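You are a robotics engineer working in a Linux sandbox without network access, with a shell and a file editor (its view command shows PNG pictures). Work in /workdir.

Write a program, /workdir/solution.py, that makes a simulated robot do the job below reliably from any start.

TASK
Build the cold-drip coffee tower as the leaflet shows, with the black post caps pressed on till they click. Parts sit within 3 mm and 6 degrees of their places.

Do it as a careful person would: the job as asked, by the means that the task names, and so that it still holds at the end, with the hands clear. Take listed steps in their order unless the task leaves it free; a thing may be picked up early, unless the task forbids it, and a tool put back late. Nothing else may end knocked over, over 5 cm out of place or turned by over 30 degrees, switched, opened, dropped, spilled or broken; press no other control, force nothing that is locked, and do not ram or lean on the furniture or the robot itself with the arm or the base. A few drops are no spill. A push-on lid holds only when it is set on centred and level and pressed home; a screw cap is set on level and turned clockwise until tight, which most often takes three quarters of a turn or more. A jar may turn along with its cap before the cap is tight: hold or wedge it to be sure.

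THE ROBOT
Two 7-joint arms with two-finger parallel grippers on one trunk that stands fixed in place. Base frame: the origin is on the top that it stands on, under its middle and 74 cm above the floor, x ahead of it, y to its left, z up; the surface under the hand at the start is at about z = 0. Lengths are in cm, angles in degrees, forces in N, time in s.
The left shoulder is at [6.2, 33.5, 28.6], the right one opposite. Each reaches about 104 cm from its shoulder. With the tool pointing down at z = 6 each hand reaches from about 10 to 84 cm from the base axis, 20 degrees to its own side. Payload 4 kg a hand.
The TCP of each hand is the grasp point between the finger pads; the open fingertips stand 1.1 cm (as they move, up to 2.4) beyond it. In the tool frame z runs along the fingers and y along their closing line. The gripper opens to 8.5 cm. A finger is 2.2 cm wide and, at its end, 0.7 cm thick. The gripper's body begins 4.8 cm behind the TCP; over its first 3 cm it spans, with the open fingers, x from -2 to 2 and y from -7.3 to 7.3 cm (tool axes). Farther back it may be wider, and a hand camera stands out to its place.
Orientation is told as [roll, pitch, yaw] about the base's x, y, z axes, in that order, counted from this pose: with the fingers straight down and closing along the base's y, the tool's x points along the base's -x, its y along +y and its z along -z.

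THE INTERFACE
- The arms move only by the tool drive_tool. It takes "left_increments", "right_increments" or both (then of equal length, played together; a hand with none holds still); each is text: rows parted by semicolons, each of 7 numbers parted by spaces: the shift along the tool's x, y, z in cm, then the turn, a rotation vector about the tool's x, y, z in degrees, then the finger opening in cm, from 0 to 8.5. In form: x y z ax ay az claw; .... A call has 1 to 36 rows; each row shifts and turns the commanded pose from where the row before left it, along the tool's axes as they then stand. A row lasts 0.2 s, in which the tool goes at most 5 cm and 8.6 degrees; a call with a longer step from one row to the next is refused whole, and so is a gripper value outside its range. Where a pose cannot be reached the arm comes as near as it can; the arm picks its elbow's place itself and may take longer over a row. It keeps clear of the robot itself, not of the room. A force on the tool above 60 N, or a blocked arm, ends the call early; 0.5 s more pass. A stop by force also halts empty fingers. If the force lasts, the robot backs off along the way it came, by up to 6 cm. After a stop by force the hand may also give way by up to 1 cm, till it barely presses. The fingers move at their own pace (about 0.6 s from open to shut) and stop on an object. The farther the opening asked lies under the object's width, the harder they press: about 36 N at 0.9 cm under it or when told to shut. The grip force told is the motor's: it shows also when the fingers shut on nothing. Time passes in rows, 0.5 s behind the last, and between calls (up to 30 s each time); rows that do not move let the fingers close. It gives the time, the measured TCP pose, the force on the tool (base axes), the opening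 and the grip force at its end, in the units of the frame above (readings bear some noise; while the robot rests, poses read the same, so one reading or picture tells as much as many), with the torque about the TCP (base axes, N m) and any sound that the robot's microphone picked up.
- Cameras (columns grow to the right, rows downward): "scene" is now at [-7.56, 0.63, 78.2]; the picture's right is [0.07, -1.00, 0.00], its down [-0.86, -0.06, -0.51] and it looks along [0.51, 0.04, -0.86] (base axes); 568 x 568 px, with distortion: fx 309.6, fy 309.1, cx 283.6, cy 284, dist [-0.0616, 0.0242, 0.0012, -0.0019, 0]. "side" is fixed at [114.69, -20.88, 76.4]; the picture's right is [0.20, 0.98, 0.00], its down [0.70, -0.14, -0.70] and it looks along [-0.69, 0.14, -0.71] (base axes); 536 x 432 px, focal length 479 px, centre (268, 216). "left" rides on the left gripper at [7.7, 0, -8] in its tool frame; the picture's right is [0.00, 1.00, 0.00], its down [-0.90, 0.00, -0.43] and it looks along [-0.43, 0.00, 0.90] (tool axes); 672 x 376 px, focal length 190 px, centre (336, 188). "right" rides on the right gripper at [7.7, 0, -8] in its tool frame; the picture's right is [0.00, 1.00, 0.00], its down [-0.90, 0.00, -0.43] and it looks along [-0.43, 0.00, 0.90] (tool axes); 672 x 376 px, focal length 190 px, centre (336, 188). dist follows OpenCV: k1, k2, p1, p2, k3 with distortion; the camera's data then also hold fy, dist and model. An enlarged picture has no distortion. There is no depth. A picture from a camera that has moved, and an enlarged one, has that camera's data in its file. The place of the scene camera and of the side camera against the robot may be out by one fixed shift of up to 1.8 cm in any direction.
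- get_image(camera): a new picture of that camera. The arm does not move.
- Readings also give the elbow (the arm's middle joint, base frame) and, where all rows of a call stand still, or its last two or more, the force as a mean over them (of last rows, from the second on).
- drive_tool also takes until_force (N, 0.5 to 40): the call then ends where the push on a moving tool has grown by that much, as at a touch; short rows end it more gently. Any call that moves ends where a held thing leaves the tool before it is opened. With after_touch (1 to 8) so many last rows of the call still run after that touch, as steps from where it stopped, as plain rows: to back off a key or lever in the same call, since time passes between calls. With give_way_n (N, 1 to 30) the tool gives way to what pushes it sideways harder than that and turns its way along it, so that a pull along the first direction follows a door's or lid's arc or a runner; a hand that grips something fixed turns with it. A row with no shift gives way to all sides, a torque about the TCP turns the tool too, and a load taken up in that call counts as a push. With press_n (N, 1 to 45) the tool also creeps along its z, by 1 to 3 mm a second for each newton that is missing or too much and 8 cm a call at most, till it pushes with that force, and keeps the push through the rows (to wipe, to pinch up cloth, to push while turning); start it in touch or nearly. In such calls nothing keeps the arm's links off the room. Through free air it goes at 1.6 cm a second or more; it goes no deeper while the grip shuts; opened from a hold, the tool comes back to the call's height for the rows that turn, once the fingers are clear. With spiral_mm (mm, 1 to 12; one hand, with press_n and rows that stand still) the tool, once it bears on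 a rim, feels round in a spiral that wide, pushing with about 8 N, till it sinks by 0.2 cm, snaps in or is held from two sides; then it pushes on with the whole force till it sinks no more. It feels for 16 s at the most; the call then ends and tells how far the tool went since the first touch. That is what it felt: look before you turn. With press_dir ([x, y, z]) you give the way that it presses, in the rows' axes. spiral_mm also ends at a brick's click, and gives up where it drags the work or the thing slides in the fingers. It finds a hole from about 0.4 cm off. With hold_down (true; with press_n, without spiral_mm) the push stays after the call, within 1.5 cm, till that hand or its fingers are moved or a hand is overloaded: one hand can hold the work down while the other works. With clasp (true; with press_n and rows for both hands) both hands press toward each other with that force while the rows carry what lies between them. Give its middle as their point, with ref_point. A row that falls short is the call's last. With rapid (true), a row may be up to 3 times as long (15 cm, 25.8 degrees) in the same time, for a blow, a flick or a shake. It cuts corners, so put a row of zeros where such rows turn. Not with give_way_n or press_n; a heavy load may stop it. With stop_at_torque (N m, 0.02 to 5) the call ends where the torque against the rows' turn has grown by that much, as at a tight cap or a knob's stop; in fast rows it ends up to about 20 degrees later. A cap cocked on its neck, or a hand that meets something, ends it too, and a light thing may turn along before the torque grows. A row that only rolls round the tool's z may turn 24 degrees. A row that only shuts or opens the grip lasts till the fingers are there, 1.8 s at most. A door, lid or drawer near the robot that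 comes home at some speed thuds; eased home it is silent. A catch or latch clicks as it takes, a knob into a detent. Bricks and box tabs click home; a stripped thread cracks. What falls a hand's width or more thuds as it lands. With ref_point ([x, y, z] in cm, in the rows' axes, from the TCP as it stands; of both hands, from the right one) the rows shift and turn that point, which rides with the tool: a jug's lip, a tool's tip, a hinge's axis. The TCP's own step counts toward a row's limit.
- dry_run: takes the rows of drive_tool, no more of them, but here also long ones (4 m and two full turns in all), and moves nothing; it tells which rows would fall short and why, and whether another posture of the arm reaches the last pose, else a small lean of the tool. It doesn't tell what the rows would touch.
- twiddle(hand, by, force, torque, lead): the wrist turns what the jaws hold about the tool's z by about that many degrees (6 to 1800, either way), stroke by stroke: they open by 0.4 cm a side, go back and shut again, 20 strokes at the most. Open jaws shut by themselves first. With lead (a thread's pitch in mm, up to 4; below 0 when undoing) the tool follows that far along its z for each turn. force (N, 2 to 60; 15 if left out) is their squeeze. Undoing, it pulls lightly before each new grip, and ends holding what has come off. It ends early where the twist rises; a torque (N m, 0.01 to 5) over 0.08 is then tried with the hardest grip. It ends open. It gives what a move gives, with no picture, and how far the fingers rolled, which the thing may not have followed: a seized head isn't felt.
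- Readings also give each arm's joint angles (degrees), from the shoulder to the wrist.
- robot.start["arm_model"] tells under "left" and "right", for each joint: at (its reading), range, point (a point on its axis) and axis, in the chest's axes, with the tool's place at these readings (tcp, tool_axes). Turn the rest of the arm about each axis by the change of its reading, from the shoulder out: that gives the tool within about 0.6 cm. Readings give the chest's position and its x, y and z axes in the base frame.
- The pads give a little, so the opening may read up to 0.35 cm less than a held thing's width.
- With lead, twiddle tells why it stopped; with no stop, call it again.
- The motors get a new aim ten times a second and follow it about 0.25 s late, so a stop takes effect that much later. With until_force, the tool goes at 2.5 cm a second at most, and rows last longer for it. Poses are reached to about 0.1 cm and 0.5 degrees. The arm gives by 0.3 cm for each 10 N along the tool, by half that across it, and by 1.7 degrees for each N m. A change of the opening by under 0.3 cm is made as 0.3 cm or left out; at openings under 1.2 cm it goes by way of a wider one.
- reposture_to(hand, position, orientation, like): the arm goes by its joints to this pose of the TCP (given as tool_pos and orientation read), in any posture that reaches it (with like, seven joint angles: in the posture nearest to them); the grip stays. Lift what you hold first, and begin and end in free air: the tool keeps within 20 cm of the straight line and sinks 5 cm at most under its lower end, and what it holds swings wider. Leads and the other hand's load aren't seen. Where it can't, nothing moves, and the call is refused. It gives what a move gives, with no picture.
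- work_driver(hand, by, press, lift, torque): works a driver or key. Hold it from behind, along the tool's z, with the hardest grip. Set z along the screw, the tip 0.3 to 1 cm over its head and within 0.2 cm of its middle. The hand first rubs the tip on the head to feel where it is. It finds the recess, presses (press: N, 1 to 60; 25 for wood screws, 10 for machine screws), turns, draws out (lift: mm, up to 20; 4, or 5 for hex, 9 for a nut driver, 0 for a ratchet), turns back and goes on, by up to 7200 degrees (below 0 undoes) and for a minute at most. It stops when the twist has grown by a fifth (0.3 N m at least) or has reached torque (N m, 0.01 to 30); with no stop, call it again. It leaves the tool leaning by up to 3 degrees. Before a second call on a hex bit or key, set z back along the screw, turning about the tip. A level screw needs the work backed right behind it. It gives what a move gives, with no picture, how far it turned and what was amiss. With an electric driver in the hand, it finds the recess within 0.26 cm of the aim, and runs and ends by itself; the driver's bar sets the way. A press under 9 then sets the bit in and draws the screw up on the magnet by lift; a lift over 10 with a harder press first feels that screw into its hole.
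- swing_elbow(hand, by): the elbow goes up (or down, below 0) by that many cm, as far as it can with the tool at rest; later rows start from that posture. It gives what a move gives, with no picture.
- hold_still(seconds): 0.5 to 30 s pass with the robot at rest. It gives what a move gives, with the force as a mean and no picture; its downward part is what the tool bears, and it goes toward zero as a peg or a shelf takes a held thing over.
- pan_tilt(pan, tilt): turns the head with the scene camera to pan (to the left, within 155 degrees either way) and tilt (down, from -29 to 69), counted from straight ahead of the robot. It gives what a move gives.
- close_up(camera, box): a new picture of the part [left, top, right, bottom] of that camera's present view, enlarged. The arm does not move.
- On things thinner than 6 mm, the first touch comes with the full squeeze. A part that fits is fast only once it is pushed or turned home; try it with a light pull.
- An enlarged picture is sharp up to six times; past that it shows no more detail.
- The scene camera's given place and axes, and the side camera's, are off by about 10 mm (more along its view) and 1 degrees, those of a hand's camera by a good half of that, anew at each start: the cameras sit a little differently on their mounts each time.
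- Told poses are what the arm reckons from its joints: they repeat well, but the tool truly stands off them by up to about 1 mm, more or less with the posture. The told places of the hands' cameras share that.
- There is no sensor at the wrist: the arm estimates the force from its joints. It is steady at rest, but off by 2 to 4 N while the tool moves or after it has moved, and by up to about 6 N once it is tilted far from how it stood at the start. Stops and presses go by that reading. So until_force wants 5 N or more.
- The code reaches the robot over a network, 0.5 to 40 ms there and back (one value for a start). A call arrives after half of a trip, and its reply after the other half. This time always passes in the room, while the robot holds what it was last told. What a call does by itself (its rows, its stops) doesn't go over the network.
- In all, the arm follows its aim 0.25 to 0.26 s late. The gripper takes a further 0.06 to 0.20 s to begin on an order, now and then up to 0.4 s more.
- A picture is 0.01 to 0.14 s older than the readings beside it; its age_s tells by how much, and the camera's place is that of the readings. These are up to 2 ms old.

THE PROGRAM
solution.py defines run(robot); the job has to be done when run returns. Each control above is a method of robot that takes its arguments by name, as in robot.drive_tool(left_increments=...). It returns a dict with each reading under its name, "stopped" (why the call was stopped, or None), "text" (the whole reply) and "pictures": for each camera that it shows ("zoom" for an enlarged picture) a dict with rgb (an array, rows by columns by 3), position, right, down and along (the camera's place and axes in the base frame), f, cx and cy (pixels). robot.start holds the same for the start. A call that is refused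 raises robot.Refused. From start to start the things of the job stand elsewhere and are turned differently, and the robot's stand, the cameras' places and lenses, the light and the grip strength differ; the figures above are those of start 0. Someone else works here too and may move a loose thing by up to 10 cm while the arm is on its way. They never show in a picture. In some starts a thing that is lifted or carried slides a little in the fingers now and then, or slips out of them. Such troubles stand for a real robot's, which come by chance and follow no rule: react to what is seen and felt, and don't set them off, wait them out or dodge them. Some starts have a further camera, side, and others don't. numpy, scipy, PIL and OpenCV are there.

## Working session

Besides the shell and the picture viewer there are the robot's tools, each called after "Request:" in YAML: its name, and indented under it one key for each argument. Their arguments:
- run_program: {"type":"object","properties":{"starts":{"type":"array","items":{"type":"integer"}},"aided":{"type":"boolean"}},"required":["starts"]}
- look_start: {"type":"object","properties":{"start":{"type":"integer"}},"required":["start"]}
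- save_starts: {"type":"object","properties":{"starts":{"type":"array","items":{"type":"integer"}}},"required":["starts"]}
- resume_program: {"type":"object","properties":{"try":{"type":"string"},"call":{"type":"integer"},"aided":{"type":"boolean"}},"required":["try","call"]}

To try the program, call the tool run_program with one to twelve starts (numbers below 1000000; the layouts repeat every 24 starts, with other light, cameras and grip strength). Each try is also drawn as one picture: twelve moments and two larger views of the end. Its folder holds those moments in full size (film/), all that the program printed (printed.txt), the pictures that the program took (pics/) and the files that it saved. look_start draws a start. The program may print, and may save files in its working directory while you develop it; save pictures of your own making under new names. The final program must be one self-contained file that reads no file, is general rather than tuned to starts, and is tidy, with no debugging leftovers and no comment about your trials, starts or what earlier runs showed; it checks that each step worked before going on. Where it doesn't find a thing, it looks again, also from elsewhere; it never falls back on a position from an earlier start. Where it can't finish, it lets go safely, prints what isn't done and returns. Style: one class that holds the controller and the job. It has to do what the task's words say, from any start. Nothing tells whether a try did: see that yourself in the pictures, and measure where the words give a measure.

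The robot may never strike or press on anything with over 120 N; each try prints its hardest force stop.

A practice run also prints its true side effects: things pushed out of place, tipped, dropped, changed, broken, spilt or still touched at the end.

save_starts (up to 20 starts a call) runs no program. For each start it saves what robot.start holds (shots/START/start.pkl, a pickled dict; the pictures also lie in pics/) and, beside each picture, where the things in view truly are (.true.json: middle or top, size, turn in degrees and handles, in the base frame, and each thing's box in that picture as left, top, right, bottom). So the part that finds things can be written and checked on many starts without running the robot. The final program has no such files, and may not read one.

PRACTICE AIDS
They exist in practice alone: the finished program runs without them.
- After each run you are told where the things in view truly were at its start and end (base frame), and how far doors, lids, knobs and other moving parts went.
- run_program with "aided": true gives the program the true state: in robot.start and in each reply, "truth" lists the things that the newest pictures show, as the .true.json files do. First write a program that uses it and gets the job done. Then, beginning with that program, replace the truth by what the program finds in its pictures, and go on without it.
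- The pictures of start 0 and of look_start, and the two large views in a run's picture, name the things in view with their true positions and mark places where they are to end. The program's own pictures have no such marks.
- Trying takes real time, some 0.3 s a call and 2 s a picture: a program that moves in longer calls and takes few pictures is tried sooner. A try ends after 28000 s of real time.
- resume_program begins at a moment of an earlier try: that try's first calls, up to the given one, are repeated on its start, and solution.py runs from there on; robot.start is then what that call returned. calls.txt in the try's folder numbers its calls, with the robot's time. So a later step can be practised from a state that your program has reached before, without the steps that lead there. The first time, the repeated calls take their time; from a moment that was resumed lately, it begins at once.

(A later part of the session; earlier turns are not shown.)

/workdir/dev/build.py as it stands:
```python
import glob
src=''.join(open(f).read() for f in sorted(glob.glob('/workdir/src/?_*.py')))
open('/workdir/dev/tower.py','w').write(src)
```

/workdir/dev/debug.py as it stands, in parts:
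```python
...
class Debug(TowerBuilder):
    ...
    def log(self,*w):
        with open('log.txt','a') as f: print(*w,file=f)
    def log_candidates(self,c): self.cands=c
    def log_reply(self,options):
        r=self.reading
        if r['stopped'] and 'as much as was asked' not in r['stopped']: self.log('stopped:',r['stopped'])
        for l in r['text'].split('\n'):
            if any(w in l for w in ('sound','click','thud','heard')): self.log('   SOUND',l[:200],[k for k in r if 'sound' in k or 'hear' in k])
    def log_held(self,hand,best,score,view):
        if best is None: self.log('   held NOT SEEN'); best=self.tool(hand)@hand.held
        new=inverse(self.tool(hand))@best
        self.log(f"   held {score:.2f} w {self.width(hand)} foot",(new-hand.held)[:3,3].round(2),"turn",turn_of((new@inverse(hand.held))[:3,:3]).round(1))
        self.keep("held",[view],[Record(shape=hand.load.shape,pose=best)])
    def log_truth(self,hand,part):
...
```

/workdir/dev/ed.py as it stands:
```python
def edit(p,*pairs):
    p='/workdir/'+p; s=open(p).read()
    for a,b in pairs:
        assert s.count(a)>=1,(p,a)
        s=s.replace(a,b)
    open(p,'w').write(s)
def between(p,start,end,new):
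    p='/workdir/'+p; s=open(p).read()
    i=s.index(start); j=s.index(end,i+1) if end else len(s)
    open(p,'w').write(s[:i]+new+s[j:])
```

View /workdir/pics/m1.png

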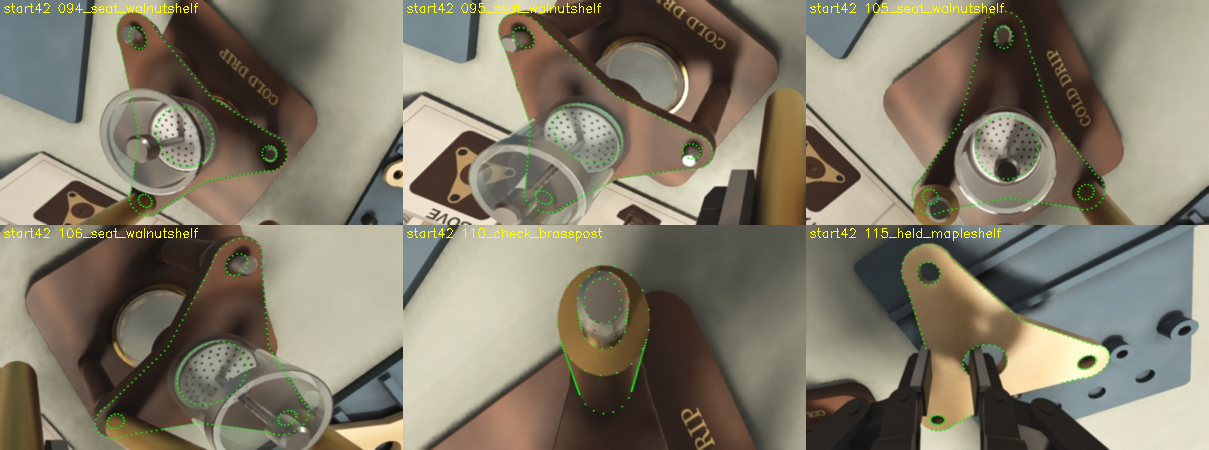

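```bash
cd /workdir; python3 - <<'EOF'
import sys; sys.path.insert(0,'dev')
from ed import *
edit('dev/debug.py',("    def log_reply(self,options):\n        r=self.reading\n","""    def log_reply(self,options):
        r=self.reading
        if 'spiral_mm' in options: self.log('   SPIRAL',[l[:260] for l in r['text'].split('\\n') if 'spiral' in l or 'felt' in l or 'touch' in l])
        if os.path.exists('/workdir/dev/watch.txt'):
            name,stop=open('/workdir/dev/watch.txt').read().strip().split(',')
            q=self.robot.r.get_image(camera='scene')
            self.log('WATCH',self.robot.calls,r['right_tool_pos'],r['right_orientation'],[(t['centre'],t['tilt']) for t in q['truth'] if t['name']==name and t['tilt']>0])
            if self.robot.calls>int(stop): raise KeyError('stop')
"""))
EOF
echo "brass post,400" > dev/watch.txt; echo /workdir/runs/018_start42/state/351.pkl > dev/resume.txt
```

```text
(no output)
```

Request:
resume_program:
  try: "018_start42"
  call: 351
  aided: true

```text
start 42: the program ran to its end; ended at 533 s after 82 calls; force stops 0; side effects: drip shelf pale is still touched; picture: runs/019_start42/film.png
truly, at the start (base frame, cm): coffee tower base middle [43.1, -1.4, 1.3], turned 80.0 degrees; walnut post middle [45.6, -46.0, 7.8], turned 97.0 degrees; brass post middle [38.8, -44.2, 6.6], turned 97.0 degrees; walnut post middle [44.9, -40.6, 7.8], turned 97.0 degrees; brass post middle [38.1, -38.7, 6.6], turned 97.0 degrees; walnut post middle [44.1, -35.1, 7.8], turned 97.0 degrees; brass post middle [37.3, -33.3, 6.6], turned 97.0 degrees; walnut shelf middle [57.1, -39.4, 2.5], turned 97.0 degrees; maple shelf middle [53.2, -29.4, 2.5], turned 157.0 degrees; coffee carafe middle [37.0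, 18.1, 5.2], turned -44.0 degrees; brewing cup middle [46.9, 28.0, 5.0], turned 96.0 degrees; steel filter middle [59.2, 8.7, 3.6], turned -13.0 degrees; brass dripper middle [56.1, 24.9, 3.2], turned 173.0 degrees; water funnel middle [43.2, 38.1, 5.6], turned 106.0 degrees; funnel lid middle [66.9, 23.9, 2.3], turned -9.0 degrees; post cap middle [43.9, -29.1, 2.3], turned 7.0 degrees
truly, at the end (base frame, cm): coffee tower base middle [43.1, -1.4, 1.3], turned 80.0 degrees; walnut post middle [36.6, -0.3, 7.5], turned -146.0 degrees; brass post middle [38.8, -0.2, 19.0], turned 99.0 degrees; walnut post middle [45.4, -7.6, 7.5], turned -157.0 degrees; brass post middle [45.3, -7.6, 18.7], turned -172.0 degrees; walnut post middle [47.3, 3.7, 7.5], turned 143.0 degrees; brass post middle [47.3, 3.7, 18.7], turned 143.0 degrees; walnut shelf middle [43.7, -2.9, 12.2], turned -160.0 degrees; maple shelf middle [53.2, -29.3, 2.5], turned 157.0 degrees; coffee carafe middle [43.0, -1.3, 6.2], turned -59.0 degrees; brewing cup middle [43.1, -1.4, 14.9], turned 64.0 degrees; steel filter middle [43.2, -1.4, 16.7], turned -44.0 degrees; brass dripper middle [56.1, 24.9, 3.2], turned 173.0 degrees; water funnel middle [43.2, 38.1, 5.6], turned 106.0 degrees; funnel lid middle [66.9, 23.9, 2.3], turned -9.0 degrees; post cap middle [43.9, -29.1, 2.3], turned 7.0 degrees
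Setback at the maple shelf: the brass post is not where it was
ne 1550, in build
    self.set_down(hand)
    ~~~~~~~~~~~~~^^^^^^
  File "/workdir/dev/tower.py", line 1393, in set_down
    self.feel_down(hand, 3.5 + TRAY_TOP)
    ~~~~~~~~~~~~~~^^^^^^^^^^^^^^^^^^^^^^
  File "/workdir/dev/tower.py", line 965, in feel_down
    self.move(hand, [shifted(self.tool(hand), -way * Z)], 0.2, until_force=TOUCH_FORCE)
    ~~~~~~~~~^^^^^^^^^^^^^^^^^^^^^^^^^^^^^^^^^^^^^^^^^^^^^^^^^^^^^^^^^^^^^^^^^^^^^^^^^^
  File "/workdir/dev/tower.py", line 950, in move
    return self.drive(hand, rows + [np.zeros(6)], **options)
           ~~~~~~~~~~^^^^^^^^^^^^^^^^^^^^^^^^^^^^^^^^^^^^^^^
  File "/workdir/dev/tower.py", line 934, in drive
    self.log_reply(options)
    ~~~~~~~~~~~~~~^^^^^^^^^
  File "/workdir/dev/debug.py", line 37, in log_reply
    if self.robot.calls>int(stop): raise KeyError('stop')
                                   ^^^^^^^^^^^^^^^^^^^^^^
KeyError: 'stop'

built 9 real 143 s
```

```bash
cd /workdir; rm dev/watch.txt; grep WATCH runs/019_start42/log.txt | sed -n '7,30p' | cut -c1-150; grep "touch at" runs/019_start42/log.txt
```

```text
WATCH 362 [37.49, -33.27, 14.77] [0.3, -0.3, 172.1] [([38.8, -0.2, 19.0], 21)]
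WATCH 364 [39.29, -2.46, 30.01] [-0.3, 0.2, -142.9] [([38.8, -0.2, 19.0], 21), ([39.2, -2.5, 26.8], 1)]
WATCH 366 [36.09, 10.19, 26.05] [-0.1, -0.1, -142.9] [([38.8, -0.2, 19.0], 21)]
WATCH 369 [47.4, 3.77, 25.43] [0.2, 0.1, -142.9] [([38.8, -0.2, 19.0], 21), ([47.3, 3.7, 22.3], 1)]
WATCH 371 [47.28, 3.74, 23.3] [0.2, 0.1, -142.8] [([38.8, -0.2, 19.0], 21), ([47.2, 3.7, 20.1], 1)]
WATCH 372 [47.3, 3.73, 21.86] [0.2, 0.1, -142.8] [([38.8, -0.2, 19.0], 21), ([47.2, 3.7, 18.7], 1)]
WATCH 373 [47.29, 3.71, 21.76] [0.2, 0.1, -142.8] [([38.8, -0.2, 19.0], 21)]
WATCH 374 [47.3, 3.65, 28.74] [0.2, 0.1, -142.8] [([38.8, -0.2, 19.0], 21)]
WATCH 375 [47.28, 3.69, 31.73] [0.2, 0.1, -142.8] [([38.8, -0.2, 19.0], 21)]
WATCH 377 [39.31, -2.47, 31.67] [0.2, 0.1, -142.8] [([38.8, -0.2, 19.0], 21)]
WATCH 379 [54.68, -25.53, 12.5] [0.1, -0.1, 157.7] [([38.8, -0.2, 19.0], 21)]
WATCH 381 [59.4, -14.56, 12.65] [0.2, 0.0, 157.1] [([38.8, -0.2, 19.0], 21)]
WATCH 383 [54.81, -25.74, 8.57] [0.2, 0.0, 157.6] [([38.8, -0.2, 19.0], 21)]
WATCH 384 [54.81, -25.73, 8.45] [0.3, -0.1, 157.6] [([38.8, -0.2, 19.0], 21)]
WATCH 385 [54.8, -25.73, 8.54] [-0.2, -0.2, 157.1] [([38.8, -0.2, 19.0], 21)]
WATCH 386 [54.78, -25.63, 8.49] [0.5, -0.5, 157.6] [([38.8, -0.2, 19.0], 21)]
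WATCH 388 [54.79, -25.76, 4.63] [0.4, -0.1, 157.6] [([38.8, -0.2, 19.0], 21)]
WATCH 390 [54.79, -25.77, 4.63] [-0.1, -0.3, 157.6] [([38.8, -0.2, 19.0], 21)]
WATCH 391 [54.77, -25.81, 7.21] [-0.1, -0.3, 157.7] [([38.8, -0.2, 19.0], 21)]
WATCH 392 [54.76, -25.78, 9.71] [-0.1, -0.3, 157.6] [([38.8, -0.2, 19.0], 21)]
WATCH 394 [39.72, -6.54, 30.04] [0.1, -0.5, -160.4] [([38.8, -0.2, 19.0], 21)]
WATCH 396 [33.53, 10.28, 39.2] [-0.3, -0.3, -160.4] [([38.8, -0.2, 19.0], 21)]
WATCH 398 [33.52, 10.25, 43.12] [-0.2, -0.4, -160.4] [([38.8, -0.2, 19.0], 21)]
WATCH 399 [44.15, -43.95, 38.12] [0.1, 0.2, 163.9] [([38.8, -0.2, 19.0], 21)]
   touch at [-0.07 -0.04  0.14] [-0.4, -1.9, 1.9] lean 0
```

```bash
cd /workdir; grep WATCH runs/019_start42/log.txt | sed -n '1,6p' | cut -c1-150; sed -n '336,353p' runs/018_start42/calls.txt | tr '\n' ';'; grep settle runs/018_start38/log.txt | head -24 | cut -c13- | paste - - -
```

```text
WATCH 352 [37.31, -33.26, 17.6] [0.2, -0.3, 178.2] [([38.8, -0.2, 19.0], 21)]
WATCH 354 [27.42, -33.0, 17.75] [0.2, 0.2, 178.5] [([38.8, -0.2, 19.0], 21)]
WATCH 356 [37.46, -33.26, 16.43] [0.2, 0.0, 172.5] [([38.8, -0.2, 19.0], 21)]
WATCH 358 [37.43, -33.23, 9.75] [0.2, 0.0, 172.5] [([38.8, -0.2, 19.0], 21)]
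WATCH 360 [37.44, -33.23, 9.76] [0.2, -0.3, 172.1] [([38.8, -0.2, 19.0], 21)]
WATCH 361 [37.48, -33.26, 12.24] [0.2, -0.3, 172.1] [([38.8, -0.2, 19.0], 21)]
336 446.6 s drive_tool;337 446.6 s close_up;338 448.1 s drive_tool;339 448.1 s close_up;340 448.1 s close_up;341 449.8 s drive_tool;342 449.8 s close_up;343 451.4 s drive_tool;344 452.3 s drive_tool;345 454.6 s drive_tool;346 455.9 s drive_tool;347 457.8 s drive_tool;348 458.8 s drive_tool;349 458.8 s close_up;350 460.4 s drive_tool;351 460.4 s close_up;352 462.9 s drive_tool;353 462.9 s close_up; [0.08 0.06 0.01] [-0.  -0.2 -0.3]	 [-0.04 -0.05  0.04] [-0.1  0.   0.2]	 [-0.02  0.06  0.03] [-0.1  0.  -0.3]
 [ 0.01 -0.04 -0.05] [-0.1 -0.2 -0.3]	 [-0.08  0.02 -0.03] [-0.1 -0.  -0.1]	 [ 0.03 -0.06 -0.02] [-0.2 -0.1  0. ]
 [ 0.01 -0.09  0.04] [ 0.  -0.3  0.1]	 [0.05 0.11 0.05] [0.  0.3 0.1]	 [-0.05 -0.04 -0.05] [0.  0.1 0.1]
 [ 0.05 -0.03  0.02] [-0.  -0.4 -0.3]	 [0.   0.02 0.08] [ 0.4 -0.1 -0.3]	 [-0.03  0.04 -0.08] [-0.3 -0.1  0.2]
 [0.06 0.01 0.07] [0.1 0.2 0.2]	 [ 0.06 -0.01 -0.06] [-0.  -0.2  0.3]	 [ 0.    0.03 -0.06] [ 0.4  0.1 -0.3]
 [ 0.03 -0.05  0.04] [-0.3  0.   0.2]	 [0.06 0.05 0.01] [-0.3  0.   0.2]	 [ 0.03 -0.08  0.02] [ 0.2  0.  -0. ]
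 [ 0.04 -0.07 -0.02] [-0.6 -0.1 -0. ]	 [-0.03  0.06  0.06] [ 0.2  0.  -0. ]	 [-0.06  0.03  0.04] [-0.1 -0.1 -0.2]
 [ 0.05 -0.    0.03] [0.2 0.3 0.4]	 [-0.05  0.07  0.02] [-0.1 -0.1 -0.2]	 [ 0.05 -0.04  0.04] [-0.2  0.1  0.1]
```

```bash
cd /workdir; echo "brass post,352" > dev/watch.txt; echo /workdir/runs/018_start42/state/323.pkl > dev/resume.txt
```

```text
(no output)
```

Request:
resume_program:
  try: "018_start42"
  call: 323
  aided: true

```text
start 42: the program ran to its end; ended at 464 s after 52 calls; force stops 0; side effects: none; picture: runs/020_start42/film.png
truly, at the start (base frame, cm): coffee tower base middle [43.1, -1.4, 1.3], turned 80.0 degrees; walnut post middle [45.6, -46.0, 7.8], turned 97.0 degrees; brass post middle [38.8, -44.2, 6.6], turned 97.0 degrees; walnut post middle [44.9, -40.6, 7.8], turned 97.0 degrees; brass post middle [38.1, -38.7, 6.6], turned 97.0 degrees; walnut post middle [44.1, -35.1, 7.8], turned 97.0 degrees; brass post middle [37.3, -33.3, 6.6], turned 97.0 degrees; walnut shelf middle [57.1, -39.4, 2.5], turned 97.0 degrees; maple shelf middle [53.2, -29.4, 2.5], turned 157.0 degrees; coffee carafe middle [37.0, 18.1, 5.2], turned -44.0 degrees; brewing cup middle [46.9, 28.0, 5.0], turned 96.0 degrees; steel filter middle [59.2, 8.7, 3.6], turned -13.0 degrees; brass dripper middle [56.1, 24.9, 3.2], turned 173.0 degrees; water funnel middle [43.2, 38.1, 5.6], turned 106.0 degrees; funnel lid middle [66.9, 23.9, 2.3], turned -9.0 degrees; post cap middle [43.9, -29.1, 2.3], turned 7.0 degrees
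truly, at the end (base frame, cm): coffee tower base middle [43.1, -1.4, 1.3], turned 80.0 degrees; walnut post middle [36.6, -0.3, 7.5], turned -157.0 degrees; brass post middle [36.6, -0.2, 18.7], turned -157.0 degrees; walnut post middle [45.4, -7.6, 7.5], turned -158.0 degrees; brass post middle [45.4, -7.6, 18.7], turned -172.0 degrees; walnut post middle [47.3, 3.7, 7.5], turned 143.0 degrees; brass post middle [37.3, -33.3, 6.6], turned 97.0 degrees; walnut shelf middle [43.6, -3.0, 12.2], turned -160.0 degrees; maple shelf middle [53.2, -29.4, 2.5], turned 157.0 degrees; coffee carafe middle [43.0, -1.3, 6.2], turned -59.0 degrees; brewing cup middle [43.1, -1.4, 14.9], turned 65.0 degrees; steel filter middle [43.1, -1.4, 16.7], turned -42.0 degrees; brass dripper middle [56.1, 24.9, 3.2], turned 173.0 degrees; water funnel middle [43.2, 38.1, 5.6], turned 106.0 degrees; funnel lid middle [66.9, 23.9, 2.3], turned -9.0 degrees; post cap middle [43.9, -29.1, 2.3], turned 7.0 degrees
, line 1516, in build_in
    self.check(hand, step)
    ~~~~~~~~~~^^^^^^^^^^^^
  File "/workdir/dev/tower.py", line 1456, in check
    views = self.look_at(hand, [part], self.tool(hand) @ frame(-3 * Z))
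  File "/workdir/dev/tower.py", line 1084, in look_at
    self.travel(hand, tool)
    ~~~~~~~~~~~^^^^^^^^^^^^
  File "/workdir/dev/tower.py", line 997, in travel
    if not self.move(hand, poses):
           ~~~~~~~~~^^^^^^^^^^^^^
  File "/workdir/dev/tower.py", line 950, in move
    return self.drive(hand, rows + [np.zeros(6)], **options)
           ~~~~~~~~~~^^^^^^^^^^^^^^^^^^^^^^^^^^^^^^^^^^^^^^^
  File "/workdir/dev/tower.py", line 934, in drive
    self.log_reply(options)
    ~~~~~~~~~~~~~~^^^^^^^^^
  File "/workdir/dev/debug.py", line 37, in log_reply
    if self.robot.calls>int(stop): raise KeyError('stop')
                                   ^^^^^^^^^^^^^^^^^^^^^^
KeyError: 'stop'

built 9 real 69 s
```

```bash
cd /workdir; rm dev/watch.txt; grep WATCH runs/020_start42/log.txt | sed -n '7,30p' | cut -c1-150
```

```text
WATCH 334 [38.16, -38.73, 9.71] [0.0, -0.2, 119.0] [([38.1, -38.7, 6.6], 1)]
WATCH 335 [38.14, -38.74, 12.21] [0.0, -0.2, 119.1] []
WATCH 336 [38.14, -38.75, 14.65] [0.0, -0.2, 119.0] []
WATCH 338 [41.03, -9.96, 25.9] [-0.3, 0.0, -150.8] []
WATCH 340 [52.68, -10.52, 26.05] [-0.7, 0.1, -151.4] []
WATCH 343 [45.39, -7.67, 25.45] [-0.5, 0.4, -151.0] [([45.4, -7.7, 22.3], 1)]
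WATCH 345 [45.3, -7.67, 23.38] [-0.5, 0.4, -151.0] [([45.3, -7.7, 20.2], 1)]
WATCH 346 [45.38, -7.58, 23.28] [-0.1, 0.1, -151.0] []
WATCH 347 [45.33, -7.6, 23.39] [-0.3, 0.8, -151.0] [([45.3, -7.6, 20.2], 1)]
WATCH 348 [45.36, -7.68, 23.34] [-0.5, 0.4, -151.0] [([45.3, -7.7, 20.2], 1)]
WATCH 349 [45.37, -7.68, 21.82] [-0.5, 0.4, -151.0] [([45.3, -7.7, 18.7], 1)]
WATCH 350 [45.37, -7.69, 21.71] [-0.5, 0.4, -151.0] []
WATCH 351 [45.31, -7.7, 28.66] [-0.5, 0.4, -151.0] []
WATCH 352 [45.31, -7.68, 31.65] [-0.5, 0.4, -151.0] []
WATCH 354 [36.57, -12.61, 31.66] [-0.5, 0.4, -150.9] []
```

```bash
cd /workdir; wc -l src/*; cat src/a_head.py src/b_geom.py src/c_shapes.py
```

```text
   16 src/a_head.py
  101 src/b_geom.py
  187 src/c_shapes.py
  182 src/d_vision.py
  194 src/e_search.py
  187 src/f_planning.py
  710 src/g_job.py
 1577 total
"""Build the cold-drip coffee tower that the leaflet shows.

Every part is found by matching its edges in the hand cameras' pictures, which
are first calibrated on the tower's base. A part is measured again in the
fingers, lowered onto its seat by touch, and checked there before the next one.
Lengths are in cm, angles in degrees, forces in N; a pose is a 4 x 4 matrix.
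"""
from collections import Counter
from types import SimpleNamespace as Record

import cv2
import numpy as np
from numpy.lib.stride_tricks import sliding_window_view
from scipy.spatial import Delaunay, cKDTree
from scipy.spatial.transform import Rotation


# ------------------------------------------------------------------ geometry

X, Y, Z = np.eye(3)
FINGERS_DOWN = np.diag([-1.0, 1.0, -1.0])


def unit(v):
    v = np.asarray(v, float)
    return v / np.maximum(np.linalg.norm(v, axis=-1, keepdims=True), 1e-9)


def dot(a, b):
    return np.sum(a * b, -1)


def turn(vector):
    """Rotation matrix of a rotation vector in degrees."""
    return cv2.Rodrigues(np.radians(np.asarray(vector, float)))[0]


def turn_of(rotation):
    """Rotation vector in degrees of a rotation matrix."""
    return Rotation.from_matrix(rotation).as_rotvec(degrees=True)


def angle_between(a, b):
    return np.degrees(np.arccos(np.clip(dot(unit(a), unit(b)), -1, 1)))


def turn_onto(a, b):
    """The shortest rotation that takes direction a to direction b."""
    axis = np.cross(a, b)
    return turn(unit(axis if np.any(axis) else np.cross(a, X + 2 * Y)) * angle_between(a, b))


def bearing(v):
    return np.degrees(np.arctan2(v[1], v[0]))


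def heading(degrees):
    return turn(Z * degrees) @ X


def wrap(degrees):
    return (degrees + 180) % 360 - 180


def frame(position=(0, 0, 0), rotation=np.eye(3)):
    pose = np.eye(4)
    pose[:3, :3], pose[:3, 3] = rotation, position
    return pose


def shifted(pose, shift):
    return frame(pose[:3, 3] + shift, pose[:3, :3])


def place(pose, points):
    return np.asarray(points, float) @ pose[:3, :3].T + pose[:3, 3]


def inverse(pose):
    return frame(-pose[:3, :3].T @ pose[:3, 3], pose[:3, :3].T)


def among(thing, things):
    return any(thing is other for other in things)


def grid(*axes):
    return np.stack(np.meshgrid(*axes, indexing="ij"), -1).reshape(-1, len(axes))


def span(half, step):
    return np.arange(-np.floor(half / step), np.floor(half / step) + 1) * step


def arc(radius, height, centre=(0, 0), start=0, sweep=360, gap=0.35):
    """Points on a level circle, each with its tangent."""
    count = max(int(np.radians(sweep) * radius / gap), int(sweep / 24), 2)
    a = np.radians(start + sweep * (np.arange(count) + 0.5) / count)
    cos, sin = np.cos(a), np.sin(a)
    return np.c_[centre[0] + radius * cos, centre[1] + radius * sin, height + 0 * a, -sin, cos, 0 * a]


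def line(start, end, gap=0.35):
    """Points on a straight edge, each with its tangent."""
    start, way = np.asarray(start, float), np.subtract(end, start)
    count = max(1, round(np.linalg.norm(way) / gap))
    points = start + ((np.arange(count) + 0.5) / count)[:, None] * way
    return np.c_[points, np.tile(unit(way), (count, 1))]


def repeated(edges, times):
    """Edges repeated evenly round the z axis."""
    edges = np.vstack(edges)
    return np.vstack([(edges.reshape(-1, 3) @ turn(Z * 360 * k / times).T).reshape(-1, 6)
                      for k in range(times)])


# ------------------------------------------------------------ the kit's parts
#
# A shape holds a part's edges for matching, its skin for keeping clear of it,
# its tint (log red/green, log blue/green) and its handles: the point between
# the pads, the width there, how far the fingertips may go past that point, and
# the room that the open fingers leave on each side.

SECTION_CELL = 0.02
POST_CIRCLE = 6.6
POST_PLACES = [POST_CIRCLE * heading(a) for a in (0, 120, 240)]
SHELF_NOTCH = 3.55
PAD_HALF_WIDTH = 1.1
TRAY_TOP, BASE_TOP = 1.2, 2.2
SEATED = 0.3


def turned(name, tint, outer, inner=(), bands=(), glass=False, handles=(), gap=0.35):
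    """A part of revolution from its (radius, height) profile, foot first.

    inner goes on from the top down into a hollow, and bands are circles where
    only the colour changes. A handle is given as (height, width, bite).
    """
    profile = np.array([(0, 0), *outer, *inner], float)
    profile = np.vstack([profile, (0, profile[-1, 1])])
    ways = unit(np.diff(profile, axis=0))
    normals = np.c_[ways[:, 1], -ways[:, 0]]
    rings, faces, creased = [], [], []
    corners = [(*profile[k + 1], normals[k], normals[k + 1]) for k in range(len(ways) - 1)]
    for radius, height, below, above in corners + [(*band, (1, 0), (1, 0)) for band in bands]:
        ring = arc(radius, height, gap=gap)
        outward = unit(ring[:, :3] * (1, 1, 0))
        rings.append(ring)
        faces.append(np.stack([n[0] * outward + n[1] * Z for n in (below, above)], 1))
        creased += [(radius, height) in bands or angle_between(below, above) > 42] * len(ring)
    sides = [(line((*profile[k], 0), (*profile[k + 1], 0), gap), normals[k]) for k in range(1, len(outer))]
    flanks = [(*point[:2], *normal) for points, normal in sides if normal[0] > 0.3 for point in points]
    section = np.zeros((800, 200), np.uint8)
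    cv2.fillPoly(section, [np.round(profile / SECTION_CELL).astype(np.int32)], 1)
    radius, height = profile.max(0)
    stations = [*outer, *(point[:2] for points, _ in sides for point in points[1::2])]
    return Record(name=name, tint=tint, edges=np.vstack(rings), faces=np.vstack(faces),
                  creased=np.array(creased), flanks=np.array(flanks), glass=glass,
                  section=cv2.erode(section, np.ones((3, 3), np.uint8)),
                  skin=np.vstack([arc(r, h, gap=0.7)[:, :3] for r, h in stations]),
                  core=np.outer(np.linspace(0.2, 0.8, 9) * height, Z), radius=radius, height=height,
                  middle=Z * height / 2, folds=0, rises=(0, 0.6), steady=outer[0][0] > 0.15 * height,
                  handles=[Record(point=Z * at, width=width, bite=bite, room=1.0) for at, width, bite in handles],
                  templates={}, grips=[])


def board(name, tint, edges, face, core, folds=1, rises=(0,), handles=()):
    """A part that is known by the edges on its one face; face is points all over it."""
    skin = np.vstack([face, edges[::2, :3]])
    return Record(name=name, tint=tint, edges=edges, flanks=None, core=np.array(core),
                  skin=np.vstack([skin, edges[::2, :3] * (1, 1, 0)]),
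                  radius=np.hypot(*skin[:, :2].T).max(), height=skin[:, 2].max(),
                  middle=Z * skin[:, 2].max() / 2, folds=folds, rises=rises, steady=True,
                  handles=handles, templates={}, grips=[])


def base_plate():
    rim = repeated([line((9, -7, 2.2), (9, 7, 2.2), 0.7), arc(2, 2.2, (7, 7), 0, 90, 0.7)], 4)
    holes = [arc(0.56, 2.2, centre, gap=0.12) for centre in POST_PLACES]
    return board("base", (0.3, -0.2), np.vstack([rim, arc(3.9, 2.6), arc(3.58, 2.6), *holes]),
                 face=grid(span(8, 1), span(8, 1), [2.2]), core=arc(5.2, 2.2, gap=3)[:, :3],
                 rises=(-1, 0, 1))


def shelf(name, tint, bore):
    """A three-lobed shelf, pinched between its bore and a notch."""
    lobe = [arc(1.35, 1, (POST_CIRCLE, 0), -90, 180), arc(0.57, 1, (POST_CIRCLE, 0))]
    lobe += [line(SHELF_NOTCH * heading(60 * side) + Z, (POST_CIRCLE, 1.35 * side, 1)) for side in (1, -1)]
    face = repeated([line((2.8, 1.8 * t, 1), (6, 0.8 * t, 1), 0.7) for t in (-1, -0.5, 0, 0.5, 1)], 3)[:, :3]
    inner, outer = np.sqrt(bore ** 2 - PAD_HALF_WIDTH ** 2), SHELF_NOTCH + 0.2
    handle = Record(point=heading(60) * (inner + outer) / 2 + Z / 2, width=outer - inner, bite=0.3,
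                    room=min(inner - 0.5, 0.9))
    return board(name, tint, np.vstack([repeated(lobe, 3), arc(bore, 1)]), face, face[::7], 3, (0, 0.8), [handle])


def leaflet():
    """The leaflet on its easel: a ruled sheet that leans back by 30 degrees."""
    def spot(across, up):
        return np.array([-up / 2, across, 0.4 + up * np.sqrt(0.75)])

    edges = [line(spot(-21, up), spot(21, up), 1) for up in (0, 0.9, 9.3, 18, 29.7)]
    edges += [line(spot(across, 0), spot(across, 29.7), 0.5) for across in (-21, 21)]
    sheet = np.array([spot(across, up) for across, up in grid(span(21, 1.5), np.linspace(0, 29.7, 21))])
    return board("leaflet", (0.03, -0.07), np.vstack(edges), np.vstack([sheet, sheet[::2] * (1, 1, 0.5)]),
                 core=[spot(across, 9.8) for across in span(18, 3)])


def column(foot, radius, height):
    """Points all over an upright part of the robot itself."""
    return np.vstack([arc(radius, level, foot, gap=1.5)[:, :3] for level in np.arange(0, height, 1.5)])


LEAFLET = leaflet()
BASE = base_plate()
CARAFE = turned(
    "carafe", (-0.04, -0.05),
    [(3.05, 0), (3.35, 0.35), (3.35, 2.85), (2.14, 5.97), (2.2, 5.97), (2.2, 7.3), (2.3, 7.82)],
    [(2.1, 7.82)], bands=[(2.2, 7.3), (3.12, 0.37)], glass=True,
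    handles=[(6.9, 4.6, 0.9), (1.7, 6.7, 0.9)])
WALNUT_POST = turned(
    "walnut post", (0.26, -0.13),
    [(0.35, 0), (0.5, 0.17), (0.5, 1.3), (1, 1.3), (1, 2.5), (0.87, 2.8), (1, 3.1), (1, 8.9),
     (0.87, 9.2), (1, 9.5), (1, 10.7), (0.5, 10.7), (0.5, 12.73), (0.35, 12.9)],
    handles=[(8.2, 2, 0.9), (5.2, 2, 0.9)])
WALNUT_SHELF = shelf("walnut shelf", (0.32, -0.19), 2.15)
CUP = turned(
    "brewing cup", (-0.04, -0.03), [(1.82, 0), (2.05, 0.25), (2.05, 1.6), (2.71, 1.6), (2.71, 7.6)],
    [(2.41, 7.6), (2.41, 2.02), (1.7, 2.02), (1.7, 0.42)], bands=[(2.73, 6.8)], glass=True,
    handles=[(6.2, 5.5, 1.2), (3.6, 5.5, 1.2)])
FILTER = turned(
    "steel filter", (0.01, -0.05),
    [(2.1, 0), (2.3, 0.15), (2.3, 0.45), (0.25, 0.45), (0.25, 6.05), (0.62, 6.05), (0.62, 7.1), (0.45, 7.25)],
    handles=[(6.6, 1.25, 0.8), (3.2, 0.5, 0.8)])
BRASS_POST = turned(
    "brass post", (0.05, -0.33), [(1, 0), (1, 10.1), (0.5, 10.1), (0.5, 11.73), (0.35, 11.9)],
    handles=[(7.6, 2, 0.9), (4.6, 2, 0.9)])
MAPLE_SHELF = shelf("maple shelf", (0.14, -0.28), 1.42)
CAP = turned(
    "post cap", (0.04, -0.05), [(0.9, 0), (0.9, 1.3), (0.82, 1.7), (0.6, 1.95), (0.2, 2.1)],
    handles=[(0.9, 1.8, 0.55)], gap=0.17)
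DRIPPER = turned(
    "brass dripper", (0.17, -0.44),
    [(0.2, 0), (0.42, 0.8), (1.15, 1.1), (1.35, 1.4), (1.35, 2.44), (2, 2.44), (2, 3.95)],
    [(1.25, 3.95), (1.25, 2.68)], handles=[(3.3, 4, 0.6), (1.7, 2.7, 0.6)])
FUNNEL = turned(
    "water funnel", (-0.24, 0.12), [(0.95, 0), (1.2, 0.2), (1.2, 1.2), (1.98, 1.2), (2.91, 2.45), (2.91, 8.7)],
    [(2.63, 8.7), (2.63, 2.55), (0.9, 1.45), (0.9, 0)], handles=[(7, 5.85, 1.2), (4.4, 5.85, 1.2)])
LID = turned(
    "funnel lid", (0.34, -0.21),
    [(2.35, 0), (2.56, 0.2), (2.56, 0.7), (3, 0.7), (3, 1.2), (2.7, 1.4), (0.7, 1.4), (0.87, 2.85), (0.7, 3.15)],
    bands=[(0.87, 2.85)], handles=[(2.5, 1.75, 0.8), (0.95, 6, 0.6)])


def leaflet_steps(base):
    """The leaflet's steps in their order.

    Each part's foot goes to a spot on the parts of earlier steps, and the last
    depth cm of its way there are inside its seat.
    """
    def step(shape, on, spot, depth):
        steps.append(Record(shape=shape, on=on, spot=spot, depth=depth, part=None, clicked=False))
        return steps[-1]

    steps, ground = [], Record(part=base)
    step(CARAFE, [ground], 2.3 * Z, 0.4)
    walnut = [step(WALNUT_POST, [ground], spot + Z, 1.3) for spot in POST_PLACES]
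    lower = step(WALNUT_SHELF, walnut, 10.7 * Z, 2.2)
    cup = step(CUP, [lower], -0.6 * Z, 1.6)
    step(FILTER, [cup], 2.02 * Z, 5.6)
    brass = [step(BRASS_POST, [lower], spot + Z, 1.2) for spot in POST_PLACES]
    upper = step(MAPLE_SHELF, brass, 10.1 * Z, 1.8)
    for spot in POST_PLACES:
        step(CAP, [upper], spot + Z, 0.8)
    dripper = step(DRIPPER, [upper], -1.44 * Z, 2.44)
    funnel = step(FUNNEL, [dripper], 2.75 * Z, 1.2)
    step(LID, [funnel], 8 * Z, 0.7)
    return steps


def seat_of(step):
    """Where a step's part belongs, going by the parts that bear it."""
    spots = np.array([place(under.part.pose, step.spot) for under in step.on])
    if len(spots) == 1:
        return frame(spots[0], step.on[0].part.pose[:3, :3] if step.shape is LID else np.eye(3))
    middle = spots.mean(0)
    way = sum(turn(Z * -120 * k) @ (spot - middle) for k, spot in enumerate(spots))
    return frame(middle, turn(Z * bearing(way)))


def finished_tower(base):
    """Every part in its ideal place, in the leaflet's order."""
    steps = leaflet_steps(base)
    for step in steps:
        step.part = Record(shape=step.shape, pose=seat_of(step))
    return [step.part for step in steps]


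def is_home(part, step):
    """Whether a part sits in the step's place."""
    miss = (part.pose - aligned(part.shape, seat_of(step), part.pose))[:3]
    return np.linalg.norm(miss[:, 3]) < SEATED and np.linalg.norm(miss[:, :3], 2) < np.radians(4)
```

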